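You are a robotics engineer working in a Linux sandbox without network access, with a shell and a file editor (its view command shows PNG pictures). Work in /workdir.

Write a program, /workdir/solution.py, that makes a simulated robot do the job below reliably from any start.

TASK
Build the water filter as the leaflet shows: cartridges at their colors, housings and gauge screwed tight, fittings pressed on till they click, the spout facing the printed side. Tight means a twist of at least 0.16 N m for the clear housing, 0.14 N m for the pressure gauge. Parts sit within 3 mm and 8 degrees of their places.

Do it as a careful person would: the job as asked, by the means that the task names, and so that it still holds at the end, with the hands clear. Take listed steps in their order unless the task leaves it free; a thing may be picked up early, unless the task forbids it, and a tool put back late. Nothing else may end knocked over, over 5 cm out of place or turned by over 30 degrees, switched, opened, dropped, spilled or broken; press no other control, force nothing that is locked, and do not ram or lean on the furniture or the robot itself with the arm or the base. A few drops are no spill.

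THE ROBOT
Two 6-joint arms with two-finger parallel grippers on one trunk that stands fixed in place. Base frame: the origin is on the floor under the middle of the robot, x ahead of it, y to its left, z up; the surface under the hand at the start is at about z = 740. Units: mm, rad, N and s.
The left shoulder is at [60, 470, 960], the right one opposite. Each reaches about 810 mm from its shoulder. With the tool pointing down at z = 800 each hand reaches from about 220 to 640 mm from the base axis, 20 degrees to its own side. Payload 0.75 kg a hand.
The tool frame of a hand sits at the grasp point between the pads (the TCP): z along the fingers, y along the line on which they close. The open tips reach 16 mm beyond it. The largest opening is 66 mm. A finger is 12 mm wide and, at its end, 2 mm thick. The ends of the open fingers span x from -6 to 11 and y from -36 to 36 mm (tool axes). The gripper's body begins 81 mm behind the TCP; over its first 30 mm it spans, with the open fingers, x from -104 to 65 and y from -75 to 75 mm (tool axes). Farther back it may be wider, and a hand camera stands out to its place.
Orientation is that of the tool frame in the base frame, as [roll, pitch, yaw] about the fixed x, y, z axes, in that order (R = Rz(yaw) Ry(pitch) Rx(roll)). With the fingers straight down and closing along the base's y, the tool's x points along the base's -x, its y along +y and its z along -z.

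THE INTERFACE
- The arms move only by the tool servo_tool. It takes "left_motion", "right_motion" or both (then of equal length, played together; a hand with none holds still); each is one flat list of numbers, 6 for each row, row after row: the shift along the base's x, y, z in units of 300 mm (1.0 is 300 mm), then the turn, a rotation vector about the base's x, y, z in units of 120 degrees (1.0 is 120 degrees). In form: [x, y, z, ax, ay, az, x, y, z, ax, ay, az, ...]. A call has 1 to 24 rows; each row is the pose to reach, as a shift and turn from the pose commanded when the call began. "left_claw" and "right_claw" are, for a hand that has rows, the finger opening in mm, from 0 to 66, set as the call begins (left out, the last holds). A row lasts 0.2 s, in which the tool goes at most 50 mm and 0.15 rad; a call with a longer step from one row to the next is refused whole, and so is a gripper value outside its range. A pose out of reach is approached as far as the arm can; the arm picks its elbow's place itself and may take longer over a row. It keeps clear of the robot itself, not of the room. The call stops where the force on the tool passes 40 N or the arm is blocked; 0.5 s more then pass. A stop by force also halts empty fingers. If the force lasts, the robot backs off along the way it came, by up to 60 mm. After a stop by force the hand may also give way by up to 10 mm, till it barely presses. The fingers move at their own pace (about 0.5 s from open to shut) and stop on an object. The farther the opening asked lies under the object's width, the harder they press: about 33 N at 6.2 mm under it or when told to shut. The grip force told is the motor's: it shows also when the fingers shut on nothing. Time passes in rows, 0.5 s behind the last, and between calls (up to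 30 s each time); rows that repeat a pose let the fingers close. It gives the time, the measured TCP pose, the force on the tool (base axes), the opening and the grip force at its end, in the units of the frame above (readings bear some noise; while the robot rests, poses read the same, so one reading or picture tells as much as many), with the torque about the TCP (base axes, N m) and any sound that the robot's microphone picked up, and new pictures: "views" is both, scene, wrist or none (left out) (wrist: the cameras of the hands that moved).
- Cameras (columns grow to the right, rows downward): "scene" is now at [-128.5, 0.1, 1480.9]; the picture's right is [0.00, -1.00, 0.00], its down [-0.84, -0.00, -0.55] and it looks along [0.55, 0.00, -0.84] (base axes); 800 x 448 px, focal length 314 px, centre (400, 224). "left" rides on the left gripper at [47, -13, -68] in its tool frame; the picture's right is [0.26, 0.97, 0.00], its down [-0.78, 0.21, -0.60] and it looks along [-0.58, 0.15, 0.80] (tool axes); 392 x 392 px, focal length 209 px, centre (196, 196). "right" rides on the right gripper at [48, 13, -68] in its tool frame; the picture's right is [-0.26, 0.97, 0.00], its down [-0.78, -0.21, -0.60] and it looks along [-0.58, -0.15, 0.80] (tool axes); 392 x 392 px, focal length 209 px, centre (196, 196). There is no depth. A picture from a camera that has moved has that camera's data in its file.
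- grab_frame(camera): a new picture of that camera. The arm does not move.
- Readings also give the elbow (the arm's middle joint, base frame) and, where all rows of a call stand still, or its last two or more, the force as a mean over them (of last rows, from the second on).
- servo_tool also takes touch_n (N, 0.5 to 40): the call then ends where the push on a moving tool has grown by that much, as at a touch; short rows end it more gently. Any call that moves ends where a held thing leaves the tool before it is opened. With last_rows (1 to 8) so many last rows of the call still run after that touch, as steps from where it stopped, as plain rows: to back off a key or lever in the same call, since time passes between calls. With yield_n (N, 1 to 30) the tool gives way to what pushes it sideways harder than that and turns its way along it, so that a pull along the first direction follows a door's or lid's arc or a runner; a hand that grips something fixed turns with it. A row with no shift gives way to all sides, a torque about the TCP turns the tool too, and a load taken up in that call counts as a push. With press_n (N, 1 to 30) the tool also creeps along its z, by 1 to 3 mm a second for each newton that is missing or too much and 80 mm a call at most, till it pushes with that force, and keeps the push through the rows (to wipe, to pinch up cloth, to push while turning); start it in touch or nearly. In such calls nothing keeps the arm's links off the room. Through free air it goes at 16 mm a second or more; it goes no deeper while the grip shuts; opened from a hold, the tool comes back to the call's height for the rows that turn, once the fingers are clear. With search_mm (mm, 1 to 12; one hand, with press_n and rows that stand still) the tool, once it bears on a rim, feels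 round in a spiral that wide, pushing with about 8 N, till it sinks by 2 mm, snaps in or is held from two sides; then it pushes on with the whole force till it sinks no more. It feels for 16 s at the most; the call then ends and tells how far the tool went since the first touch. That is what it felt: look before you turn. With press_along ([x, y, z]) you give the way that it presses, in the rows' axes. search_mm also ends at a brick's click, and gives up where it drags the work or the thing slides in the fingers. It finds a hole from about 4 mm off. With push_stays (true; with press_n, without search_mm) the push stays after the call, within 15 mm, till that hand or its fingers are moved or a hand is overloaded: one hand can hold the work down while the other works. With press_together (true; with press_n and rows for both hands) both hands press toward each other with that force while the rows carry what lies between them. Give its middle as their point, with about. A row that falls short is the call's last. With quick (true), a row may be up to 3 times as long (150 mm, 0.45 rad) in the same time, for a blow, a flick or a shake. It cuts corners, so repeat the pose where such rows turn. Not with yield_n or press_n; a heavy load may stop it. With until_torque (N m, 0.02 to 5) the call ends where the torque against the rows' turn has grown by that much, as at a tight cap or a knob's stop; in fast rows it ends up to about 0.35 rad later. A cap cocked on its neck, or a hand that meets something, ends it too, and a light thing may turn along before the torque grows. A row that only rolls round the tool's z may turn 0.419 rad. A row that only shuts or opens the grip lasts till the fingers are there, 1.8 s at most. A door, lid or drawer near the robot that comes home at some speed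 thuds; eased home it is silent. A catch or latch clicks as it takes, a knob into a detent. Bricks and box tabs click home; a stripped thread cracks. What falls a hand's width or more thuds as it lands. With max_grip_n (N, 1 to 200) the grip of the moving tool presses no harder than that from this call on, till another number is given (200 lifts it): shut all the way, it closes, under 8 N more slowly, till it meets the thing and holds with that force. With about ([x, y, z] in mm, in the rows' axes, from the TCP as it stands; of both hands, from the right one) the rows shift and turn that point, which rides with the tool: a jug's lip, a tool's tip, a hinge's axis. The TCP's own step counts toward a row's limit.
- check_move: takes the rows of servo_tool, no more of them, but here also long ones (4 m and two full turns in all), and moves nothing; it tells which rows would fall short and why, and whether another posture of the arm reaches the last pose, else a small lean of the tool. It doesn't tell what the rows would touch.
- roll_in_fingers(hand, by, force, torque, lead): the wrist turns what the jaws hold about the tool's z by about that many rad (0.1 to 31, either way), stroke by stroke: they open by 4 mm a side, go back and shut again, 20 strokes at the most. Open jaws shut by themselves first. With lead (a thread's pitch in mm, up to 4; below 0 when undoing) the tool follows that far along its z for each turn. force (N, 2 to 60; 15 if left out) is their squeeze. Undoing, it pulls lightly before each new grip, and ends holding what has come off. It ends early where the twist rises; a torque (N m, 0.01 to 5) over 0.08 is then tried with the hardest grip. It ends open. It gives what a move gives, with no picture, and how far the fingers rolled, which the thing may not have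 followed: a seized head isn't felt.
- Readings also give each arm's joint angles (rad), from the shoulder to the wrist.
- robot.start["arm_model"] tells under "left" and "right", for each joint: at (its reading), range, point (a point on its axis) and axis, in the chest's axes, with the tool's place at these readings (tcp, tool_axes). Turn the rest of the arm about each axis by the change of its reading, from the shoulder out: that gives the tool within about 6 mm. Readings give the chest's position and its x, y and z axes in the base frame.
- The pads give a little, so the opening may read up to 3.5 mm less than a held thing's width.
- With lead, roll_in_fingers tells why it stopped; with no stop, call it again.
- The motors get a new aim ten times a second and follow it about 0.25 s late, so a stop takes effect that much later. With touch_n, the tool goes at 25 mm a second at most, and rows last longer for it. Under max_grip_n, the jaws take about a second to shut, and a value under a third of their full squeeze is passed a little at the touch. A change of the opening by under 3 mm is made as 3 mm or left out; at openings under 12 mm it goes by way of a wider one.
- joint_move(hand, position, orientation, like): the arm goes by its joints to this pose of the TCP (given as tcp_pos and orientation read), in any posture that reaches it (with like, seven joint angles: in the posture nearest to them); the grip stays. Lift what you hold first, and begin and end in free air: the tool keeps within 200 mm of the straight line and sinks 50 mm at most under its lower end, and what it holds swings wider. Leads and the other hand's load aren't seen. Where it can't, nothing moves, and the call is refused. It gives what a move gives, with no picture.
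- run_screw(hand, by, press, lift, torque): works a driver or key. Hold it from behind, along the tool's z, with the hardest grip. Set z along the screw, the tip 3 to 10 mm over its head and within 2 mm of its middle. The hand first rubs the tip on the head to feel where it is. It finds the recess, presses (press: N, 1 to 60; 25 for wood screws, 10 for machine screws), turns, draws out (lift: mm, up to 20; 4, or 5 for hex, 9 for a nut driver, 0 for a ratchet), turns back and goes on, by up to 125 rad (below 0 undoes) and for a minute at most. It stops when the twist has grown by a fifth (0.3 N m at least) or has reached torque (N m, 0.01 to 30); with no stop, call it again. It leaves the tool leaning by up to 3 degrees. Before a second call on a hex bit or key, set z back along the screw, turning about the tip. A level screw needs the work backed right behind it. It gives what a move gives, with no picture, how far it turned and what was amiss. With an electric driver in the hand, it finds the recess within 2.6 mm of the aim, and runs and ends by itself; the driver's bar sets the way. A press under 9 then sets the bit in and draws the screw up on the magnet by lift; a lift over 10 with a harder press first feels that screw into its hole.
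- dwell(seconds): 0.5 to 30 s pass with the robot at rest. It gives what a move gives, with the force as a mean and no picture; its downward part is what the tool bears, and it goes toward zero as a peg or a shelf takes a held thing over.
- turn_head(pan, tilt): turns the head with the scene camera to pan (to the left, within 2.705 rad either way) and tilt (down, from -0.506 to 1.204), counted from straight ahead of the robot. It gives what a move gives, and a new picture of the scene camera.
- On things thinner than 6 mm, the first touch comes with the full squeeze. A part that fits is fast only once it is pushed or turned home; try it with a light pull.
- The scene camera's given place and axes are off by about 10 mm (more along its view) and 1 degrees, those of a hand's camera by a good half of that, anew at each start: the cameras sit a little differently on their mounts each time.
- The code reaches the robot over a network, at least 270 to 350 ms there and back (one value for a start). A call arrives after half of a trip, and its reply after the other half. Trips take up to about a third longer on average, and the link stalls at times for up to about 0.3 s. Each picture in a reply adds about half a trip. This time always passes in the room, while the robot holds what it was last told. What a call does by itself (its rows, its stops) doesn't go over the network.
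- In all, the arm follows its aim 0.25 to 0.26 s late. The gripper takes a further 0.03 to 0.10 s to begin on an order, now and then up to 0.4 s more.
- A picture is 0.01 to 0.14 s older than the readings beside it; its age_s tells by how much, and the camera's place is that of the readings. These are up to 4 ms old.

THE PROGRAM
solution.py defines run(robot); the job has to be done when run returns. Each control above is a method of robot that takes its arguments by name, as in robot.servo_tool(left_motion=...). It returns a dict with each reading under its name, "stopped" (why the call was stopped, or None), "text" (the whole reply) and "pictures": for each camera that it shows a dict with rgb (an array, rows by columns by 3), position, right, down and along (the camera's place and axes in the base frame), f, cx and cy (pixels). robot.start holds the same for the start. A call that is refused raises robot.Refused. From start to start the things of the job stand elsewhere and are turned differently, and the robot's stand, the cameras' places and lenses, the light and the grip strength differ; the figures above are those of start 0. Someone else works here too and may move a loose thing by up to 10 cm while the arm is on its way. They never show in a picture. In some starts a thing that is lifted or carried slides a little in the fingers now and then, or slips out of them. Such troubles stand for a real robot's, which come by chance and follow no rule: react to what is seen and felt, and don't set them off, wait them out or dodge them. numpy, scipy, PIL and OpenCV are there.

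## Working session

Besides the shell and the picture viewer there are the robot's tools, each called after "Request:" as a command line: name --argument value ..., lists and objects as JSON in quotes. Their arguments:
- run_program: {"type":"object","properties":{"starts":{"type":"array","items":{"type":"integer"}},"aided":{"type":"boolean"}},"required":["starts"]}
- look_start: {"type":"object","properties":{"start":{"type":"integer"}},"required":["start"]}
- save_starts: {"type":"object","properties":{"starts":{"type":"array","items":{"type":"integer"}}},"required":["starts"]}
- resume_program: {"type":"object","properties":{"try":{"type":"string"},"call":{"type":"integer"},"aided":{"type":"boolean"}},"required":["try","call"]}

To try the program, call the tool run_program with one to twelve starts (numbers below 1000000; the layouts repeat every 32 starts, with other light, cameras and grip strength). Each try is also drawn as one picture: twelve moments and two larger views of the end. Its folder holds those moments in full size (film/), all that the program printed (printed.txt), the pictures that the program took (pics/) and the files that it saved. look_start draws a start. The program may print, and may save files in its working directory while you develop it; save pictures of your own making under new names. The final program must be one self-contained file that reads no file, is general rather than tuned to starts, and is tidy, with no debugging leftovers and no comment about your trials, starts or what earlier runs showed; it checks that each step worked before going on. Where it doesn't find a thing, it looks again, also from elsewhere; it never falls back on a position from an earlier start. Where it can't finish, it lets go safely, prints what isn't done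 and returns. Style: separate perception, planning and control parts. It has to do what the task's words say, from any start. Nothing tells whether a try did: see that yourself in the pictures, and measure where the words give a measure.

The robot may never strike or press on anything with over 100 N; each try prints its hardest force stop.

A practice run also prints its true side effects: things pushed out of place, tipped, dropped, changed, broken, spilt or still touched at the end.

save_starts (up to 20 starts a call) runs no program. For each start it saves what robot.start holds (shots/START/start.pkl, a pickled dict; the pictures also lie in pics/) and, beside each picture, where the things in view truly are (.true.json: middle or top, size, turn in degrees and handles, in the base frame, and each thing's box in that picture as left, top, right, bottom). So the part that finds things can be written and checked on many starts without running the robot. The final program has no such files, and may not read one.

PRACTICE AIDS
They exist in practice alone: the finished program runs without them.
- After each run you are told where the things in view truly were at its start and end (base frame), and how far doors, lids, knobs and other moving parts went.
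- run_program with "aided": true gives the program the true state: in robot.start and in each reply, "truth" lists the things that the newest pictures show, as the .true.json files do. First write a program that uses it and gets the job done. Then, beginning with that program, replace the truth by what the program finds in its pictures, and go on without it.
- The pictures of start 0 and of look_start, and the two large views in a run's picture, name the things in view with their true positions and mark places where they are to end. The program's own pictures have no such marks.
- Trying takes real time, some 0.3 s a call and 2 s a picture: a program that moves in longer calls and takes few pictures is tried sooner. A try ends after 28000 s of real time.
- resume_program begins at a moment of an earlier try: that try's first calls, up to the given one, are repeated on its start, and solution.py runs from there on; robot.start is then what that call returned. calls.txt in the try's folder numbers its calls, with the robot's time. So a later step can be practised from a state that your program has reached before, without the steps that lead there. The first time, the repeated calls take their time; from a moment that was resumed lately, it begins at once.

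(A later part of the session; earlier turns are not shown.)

```bash
cd /workdir && ls && wc -l src/*.py && cat build.py && cat src/00_geometry.py && cat src/10_models.py
```

```text
__pycache__
adj.py
ba.py
ba2.py
basep.pkl
build.py
cal.pkl
cal2.pkl
cals.pkl
ctl.py
dev.py
dv.py
fing.py
fit.py
fric.py
fric2.py
kin.py
kin2.py
lib0.py
mont.py
parts_ba.py
pics
runs
shots
solution.py
src
start0
t1.py
t2.py
t3.py
t4.py
t5.py
t6.py
t7.py
t8.py
tab.py
v
views.pkl
wf.py
  108 src/00_geometry.py
  144 src/10_models.py
  131 src/12_parts.py
  295 src/20_view.py
   90 src/22_calibration.py
  113 src/24_world.py
  122 src/30_space.py
  245 src/32_planner.py
 1248 total
import glob,sys
src=''.join(open(f).read() for f in sorted(glob.glob('/workdir/src/*.py')))
open('/workdir/wf.py','w').write(src)
if 'final' in sys.argv: open('/workdir/solution.py','w').write(src)
"""Builds the three-stage water filter with two arms, as its leaflet shows.

The file has five parts: models (shapes and arm kinematics), perception (what is where), planning
(which hand, which grasp, which way), control (moving the soft arms precisely) and the job itself.
Lengths are in mm, angles in rad, forces in N; poses are 4x4 matrices.
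"""
from dataclasses import dataclass, field
from functools import cache, cached_property
from itertools import product

import cv2
import numpy as np
from scipy.optimize import nnls
from scipy.spatial import ConvexHull
from scipy.spatial.transform import Rotation

DEG = np.pi / 180
TABLE_Z = 740.0
HANDS = ('left', 'right')


# ======================================================================================== geometry

def pose(x=0.0, y=0.0, z=0.0):
    """A pure shift; like the turns below it takes arrays and then gives arrays of poses."""
    out = np.zeros(np.broadcast(x, y, z).shape + (4, 4)) + np.eye(4)
    out[..., 0, 3], out[..., 1, 3], out[..., 2, 3] = x, y, z
    return out


def _turn(angle, i, j):
    out = np.zeros(np.shape(angle) + (4, 4)) + np.eye(4)
    out[..., i, i] = out[..., j, j] = np.cos(angle)
    out[..., j, i] = np.sin(angle)
    out[..., i, j] = -out[..., j, i]
    return out


def rot_x(angle):
    return _turn(angle, 1, 2)


def rot_y(angle):
    return _turn(angle, 2, 0)


def rot_z(angle):
    return _turn(angle, 0, 1)


def frame(axes, origin):
    out = np.eye(4)
    out[:3, :3], out[:3, 3] = axes, origin
    return out


def inverse(T):
    return np.linalg.inv(T)


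def carry(T, points):
    """Points given in the frame T, expressed in its parent frame."""
    return np.asarray(points, float) @ np.swapaxes(T[..., :3, :3], -1, -2) + (
        T[..., None, :3, 3] if np.ndim(points) > 1 else T[..., :3, 3])


def rotation_vector(R):
    return Rotation.from_matrix(R[:3, :3]).as_rotvec()


def twist(six):
    """The pose with the given shift and rotation vector."""
    return frame(cv2.Rodrigues(np.array(six[3:], float))[0], six[:3])


def between(A, B):
    """Shift and rotation vector that lead from A to B, in the axes of A."""
    step = inverse(A) @ B
    return np.r_[step[:3, 3], rotation_vector(step)]


def blend(A, B, share):
    return A @ twist(between(A, B) * share)


def raised(T, height):
    return pose(z=height) @ T


def on_table(x, y, yaw=0.0):
    return pose(x, y, TABLE_Z) @ rot_z(yaw)


def heading(T):
    return np.arctan2(T[..., 1, 0], T[..., 0, 0])


def wrapped(angle):
    return (angle + np.pi) % (2 * np.pi) - np.pi


def length(vectors):
    return np.linalg.norm(vectors, axis=-1)


def spread(shift, turn):
    """Covariance of a small pose error from its deviations in mm and in degrees."""
    return np.diag(np.r_[np.ones(3) * shift, np.ones(3) * turn * DEG] ** 2)


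# ========================================================================================== models

SHOULDER = {'left': pose(60, 470, 960), 'right': pose(60, -470, 960)}
JOINT_SIGN = {'left': np.array([-1, 1, 1, -1, 1, -1]), 'right': np.ones(6)}
JOINT_LOW = np.array([-3.054, -1.815, 0.035, -3.054, -1.832, -3.054])
JOINT_HIGH = np.array([3.054, 1.2217, 3.106, 3.054, 2.199, 3.054])
ELBOW_OFFSET, LINK, HAND_LENGTH = 60.0, 300.0, 200.0
MAX_OPENING = 66.0


def links(q):
    """Frames of the six links and of the tool, seen from the shoulder."""
    q = np.moveaxis(np.asarray(q), -1, 0)
    waist = rot_z(q[0])
    upper = waist @ rot_y(q[1])
    fore = upper @ pose(ELBOW_OFFSET, 0, LINK) @ rot_y(q[2])
    roll = fore @ pose(z=LINK) @ rot_z(q[3])
    pitch = roll @ rot_y(q[4])
    hand = pitch @ rot_z(q[5])
    return waist, upper, fore, roll, pitch, hand, hand @ pose(z=HAND_LENGTH)


def forward(q):
    return links(q)[-1]


def solve_arm(T):
    """Joint angles (elbow up, wrist bent down) for tool poses seen from the shoulder; NaN out of reach."""
    wrist = T[..., :3, 3] - HAND_LENGTH * T[..., :3, 2]
    upper, offset = np.hypot(ELBOW_OFFSET, LINK), np.arctan2(ELBOW_OFFSET, LINK)
    cosine = (length(wrist) ** 2 - upper ** 2 - LINK ** 2) / (2 * upper * LINK)
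    bend = np.arccos(np.where(np.abs(cosine) <= 1, cosine, np.nan))
    q1 = np.arctan2(wrist[..., 1], wrist[..., 0])
    q2 = (np.arctan2(length(wrist[..., :2]), wrist[..., 2]) - offset
          - np.arctan2(LINK * np.sin(bend), upper + LINK * np.cos(bend)))
    q3 = bend + offset
    M = rot_y(-q2 - q3) @ rot_z(-q1) @ T
    return np.stack([q1, q2, q3, np.arctan2(M[..., 1, 2], M[..., 0, 2]), np.arccos(np.clip(M[..., 2, 2], -1, 1)),
                     np.arctan2(M[..., 2, 1], -M[..., 2, 0])], -1)


def joint_axes(q):
    frames = links(q)
    axes = np.array([F[:3, k] for F, k in zip(frames, (2, 1, 1, 2, 1, 2))])
    return axes, np.array([F[:3, 3] for F in frames[:6]]), frames


def jacobian(q, point=(0, 0, 0)):
    """Shift of a point of the tool, and turn of the tool, for each joint's motion."""
    axes, origins, frames = joint_axes(q)
    return np.vstack([np.cross(axes, carry(frames[-1], point) - origins).T, axes.T])


def gravity_torques(q):
    axes, origins, frames = joint_axes(q)
    torques = np.zeros(6)
    for kg, link, centre in ((0.79, 1, (20, 0, 227)), (0.74, 2, (0, 0, 186)), (0.115, 4, (0, 0, 45)),
                             (0.75, 5, (-10, 0, 100))):
        moments = np.cross(carry(frames[link], centre) - origins, (0, 0, -9.81e-3 * kg))
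        torques[:link + 1] += (axes * moments).sum(1)[:link + 1]
    return torques


@dataclass(eq=False)
class Solid:
    """A convex piece of a thing. Only sharp ones have an outline that can be measured."""
    vertices: np.ndarray
    material: str
    sharp: bool = True

    @cached_property
    def planes(self):
        return np.unique(ConvexHull(self.vertices).equations.round(5), axis=0)

    def moved(self, T):
        return Solid(carry(T, self.vertices), self.material, self.sharp)


def box(xs, ys, zs, material, sharp=True):
    return Solid(np.array(list(product(xs, ys, zs)), float), material, sharp)


def drum(radius, bottom, top, material, chamfer=0.0, x=0.0, y=0.0, sharp=True, sides=32):
    """An upright cylinder whose upper edge may be chamfered."""
    rings = [(bottom, radius), (top - chamfer, radius)] + [(top, radius - chamfer)] * (chamfer > 0)
    angles = np.arange(sides) * 2 * np.pi / sides
    scale = 2 / (1 + np.cos(np.pi / sides))
    return Solid(np.array([(x + scale * r * np.cos(a), y + scale * r * np.sin(a), z) for z, r in rings for a in angles]),
                 material, sharp)


def rod(radius, start, end, material):
    """A cylinder between two points (x, z) of the xz plane."""
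    step = np.subtract(end, start)
    return drum(radius, 0, length(step), material, sides=16).moved(pose(start[0], 0, start[1]) @ rot_y(np.arctan2(*step)))


def surface_points(solids, gap):
    """Points all over the solids, about `gap` apart; corners come first."""
    points = [solid.vertices for solid in solids]
    for solid in solids:
        for corners in solid.vertices[ConvexHull(solid.vertices).simplices]:
            n = int(np.ptp(corners, axis=0).max() / gap * 1.5) + 1
            points.append(np.array([(i, j, n - i - j) for i in range(n + 1) for j in range(n + 1 - i)]) @ corners / n)
    points = np.vstack(points)
    return points[np.unique(np.round(points / gap), axis=0, return_index=True)[1]]


def finger_solids(opening):
    """The ends of both fingers in the tool frame, and masks for their upper parts."""
    tip = [(8.5, 0, 16.4), (-1.3, 0, 16.4), (8.5, 1.8, 16.4), (-1.3, 2, 16.4), (13, 2, -8), (-9.3, 2.2, -8),
           (13, 11, -8), (-9.3, 11, -8), (18.7, 4, -32), (-18.3, 4.6, -32), (18.7, 22, -32), (-18.3, 19, -32)]
    root = [(x, y, z) for xs, ys, z in (((-20, 22), (1, 22), -24), ((-32, 34), (1, 32), -44), ((-30, 32), (1, 34), -62))
            for x in xs for y in ys]
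    return [Solid((np.array(corners) + (0, opening / 2, 0)) * (1, side, 1), material, material != 'mask')
            for corners, material in ((tip, 'black'), (root, 'mask')) for side in (-1, 1)]


HAND_BODY = [box((-36, 30), (-78, 78), (-110, -70), 'mask'), box((34, 66), (-28, 28), (-98, -68), 'mask'),
             box((-114, -36), (-24, 24), (-150, -92), 'mask'), drum(38, -245, -110, 'mask', sides=8)]
PAD = np.array([3.6, 0, 11.0])
FINGERTIP = np.array([3.6, 0, 16.4])

PLATE_TOP, BOSS_TOP, POST_TOP, PORT_TOP = 26.0, 40.0, 70.0, 39.0
POSTS = [(x, 28.0) for x in (-88.0, 0.0, 88.0)]
PORTS = [(x, -44.0) for x in (-124.0, -62.0, 0.0, 62.0, 124.0)]


def base_solids():
    plate = [(sx * (150 - inset), sy * (68 - inset), z) for sx in (-1, 1) for sy in (-1, 1)
             for z, inset in ((3, 1.5), (4.5, 0), (PLATE_TOP - 1.5, 0), (PLATE_TOP, 1.5))]
    return ([Solid(np.array(plate), 'white')]
            + [box((x - 34, x + 34), (-22, -6), (PLATE_TOP, PLATE_TOP + 0.1), colour)
               for x, colour in ((0, 'black'), (88, 'orange'))]
            + [drum(23, HAND_BODY = [box((-36, 30), (-78, 78), (-110, -70), 'mask'), box((34, 66), (-28, 28), (-98, -68), 'mask'),
             box((-114, -36), (-24, 24), (-150, -92), 'mask'), drum(38, -245, -110, 'mask', sides=8)]
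PAD = np.array([3.6, 0, 11.0])
FINGERTIP = np.array([3.6, 0, 16.4])

PLATE_TOP, BOSS_TOP, 'white', 0, *post) for post in POSTS]
            + [drum(5.9, BOSS_TOP, POST_TOP, 'grey', 2, *post) for post in POSTS]
            + [drum(4.9, PLATE_TOP, PORT_TOP, 'brass' if k == 1 else 'grey', 1.5, *port) for k, port in enumerate(PORTS)])
```

```bash
cd /workdir && cat src/12_parts.py
```

```text
def ring_solids(outer, inner, bottom, top, material, pieces=12):
    arcs = (np.arange(pieces)[:, None] + np.linspace(0, 1, 4)) * 2 * np.pi / pieces
    return [Solid(np.array([(r * np.cos(a), r * np.sin(a), z) for z in (bottom, top)
                            for r, angles in ((outer, arc), (inner, arc[[0, -1]])) for a in angles]), material)
            for arc in arcs]


def spout_solids(hub=16.0, hub_top=23.0, tube=3.5, straight=103.5, bend=24.0, end=9.5):
    arch = [(bend * (1 - np.cos(a)), straight + bend * np.sin(a)) for a in np.linspace(0, np.pi, 7)]
    line = [(0, hub_top)] + arch + [(2 * bend, straight - end)]
    return [drum(hub, 0, hub_top, 'steel', 1)] + [rod(tube, a, b, 'steel') for a, b in zip(line, line[1:])]


def lying(height, middle, pitch=0.0, roll=0.0):
    """A part on its side, its axis along x; the point at `middle` on its axis is `height` over the origin."""
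    return pose(z=height) @ rot_y(np.pi / 2 + pitch) @ rot_z(np.pi / 2 + roll) @ pose(z=-middle)


@dataclass(eq=False)
class Kind:
    """A sort of thing. Its frame has z up and its origin under its axis, as it sits in the filter."""
    name: str
    solids: list
    rests: list = field(default_factory=lambda: [np.eye(4)])
    round: bool = True

    @cached_property
    def vertices(self):
        return np.vstack([solid.vertices for solid in self.solids])

    @cached_property
    def skin(self):
        return surface_points(self.solids, 10)

    @cached_property
    def height(self):
        return self.vertices[:, 2].max()

    @cached_property
    def radius(self):
        return length(self.vertices[:, :2]).max()

    def alike(self, T, count=24):
        """All poses that put this sort of thing into the same space as T does."""
        return T[..., None, :, :] @ rot_z(np.linspace(0, 2 * np.pi, count if self.round else 1, endpoint=False))

    def yaws(self, rest):
        """The turns on the table that look different."""
        if self.round and abs(rest[2, 2]) > 0.99:
            return np.zeros(1)
        extent = length(carry(rest, self.vertices)[:, :2]).max()
        return np.linspace(0, 2 * np.pi, 4 * int(2 + extent / 9), endpoint=False)


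def cartridge(colour):
    return Kind(colour + ' cartridge', [drum(19.8, 0, 90, colour, 1), drum(7, 90, 90.05, 'mask', sharp=False)])


BASE = Kind('filter base', base_solids(), round=False)
SEAL = Kind('rubber seal', [drum(15, 0, 9, 'black', 0.7)])
CAP = Kind('blue cap', [drum(23.5, 0, 9, 'blue', 1), drum(11, 9, 17, 'blue')])
CARTRIDGES = [cartridge(colour) for colour in ('white', 'black', 'orange')]
RED_CAP = Kind('red port cap', [drum(10, 0, 19, 'red', 1.5)])
KNOB = Kind('green flow knob', [drum(15.8, 0, 22, 'green', 1.5)])
GAUGE = Kind('pressure gauge', [drum(8.5, 0, 18.5, 'brass'), drum(20, 18.5, 32.4, 'black', 1), drum(18, 32.4, 32.5, 'white')])
ELBOW = Kind('inlet elbow', [drum(10.6, 0, 29.7, 'grey', 0.7), rod(7, (0, 20.7), (23.4, 20.7), 'grey'),
                             rod(5.5, (23.4, 20.7), (27.8, 20.7), 'blue')],
             [np.eye(4), lying(10.6, 15, roll=-9 * DEG), lying(10.6, 15, roll=189 * DEG)], round=False)
HOUSING = Kind('clear housing', ring_solids(28.8, 26.4, 0, 17.8, 'white')
               + [drum(28, 17.8, 108, 'clear', sharp=False), drum(28.8, 108, 130.8, 'white', 1.5)],
               [np.eye(4), lying(28.8, 65.4)])
SPOUT = Kind('spout', spout_solids(), [np.eye(4), lying(13, 60, 6.5 * DEG), lying(13, 60, 6.5 * DEG, np.pi)], round=False)
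LEAFLET = Kind('leaflet', [box((0, 3), (-210, 210), zs, material, material != 'mask').moved(rot_y(28 * DEG))
                           for zs, material in (((0, 110), 'white'), ((110, 302), 'mask'))]
               + [box((8, 150), (-210, 210), (0, 3), 'mask', False)], round=False)
TABLE = Kind('table', [box((-360, 360), (-650, 650), (-1, 0), 'wood')], round=False)
PLATFORM = box((-300, 183), (-700, 700), (765, 833), 'mask', False)
PARTS = [CARTRIDGES[2], CARTRIDGES[0], *[HOUSING] * 3, CARTRIDGES[1], *[CAP] * 3, GAUGE, KNOB, RED_CAP, SPOUT, ELBOW,
         *[SEAL] * 3]


@dataclass(eq=False)
class Thing:
    """One real thing and where it is believed to be."""
    kind: Kind
    pose: np.ndarray = None
    rest: int = 0
    doubt: float = 0.0

    @property
    def spot(self):
        """Its place on the table: the frame that its rest pose is given in."""
        return self.pose @ inverse(self.kind.rests[self.rest])

    @property
    def pieces(self):
        return [(solid, self.pose) for solid in self.kind.solids]


@dataclass(eq=False)
class Place:
    """Where a part belongs on the base: heights of its lower end when it meets the base and when it is home."""
    kind: Kind
    xy: tuple
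    entry: float
    seat: float
    release: float
    finish: str = ''
    yaw: float = 0.0
    name: str = ''
    part: Thing = None
    done: bool = False

    def pose(self, base, z):
        return base @ pose(*self.xy, z) @ rot_z(self.yaw)


def leaflet_steps():
    """The places in the order of the leaflet."""
    stages = list(zip(POSTS, CARTRIDGES, ('sediment', 'carbon', 'mineral')))
    return ([Place(ELBOW, PORTS[0], PORT_TOP, PLATE_TOP, 31, 'press', np.pi),
             Place(RED_CAP, PORTS[2], PORT_TOP, PLATE_TOP, 31, 'press'),
             Place(KNOB, PORTS[3], PORT_TOP, PLATE_TOP, 31, 'press'),
             Place(GAUGE, PORTS[1], PORT_TOP, PLATE_TOP, 33, 'screw')]
            + [Place(SEAL, post, POST_TOP, BOSS_TOP, 50, name=name) for post, _, name in stages]
            + [Place(kind, post, POST_TOP, 49, 53) for post, kind, _ in stages]
            + [Place(CAP, post, 139, 133.5, 135, name=name) for post, _, name in stages]
            + [Place(HOUSING, post, 143, PLATE_TOP, 38, 'screw', name=name) for post, _, name in stages]
            + [Place(SPOUT, PORTS[4], PORT_TOP, PLATE_TOP, 29, 'press', -np.pi / 2)])
```

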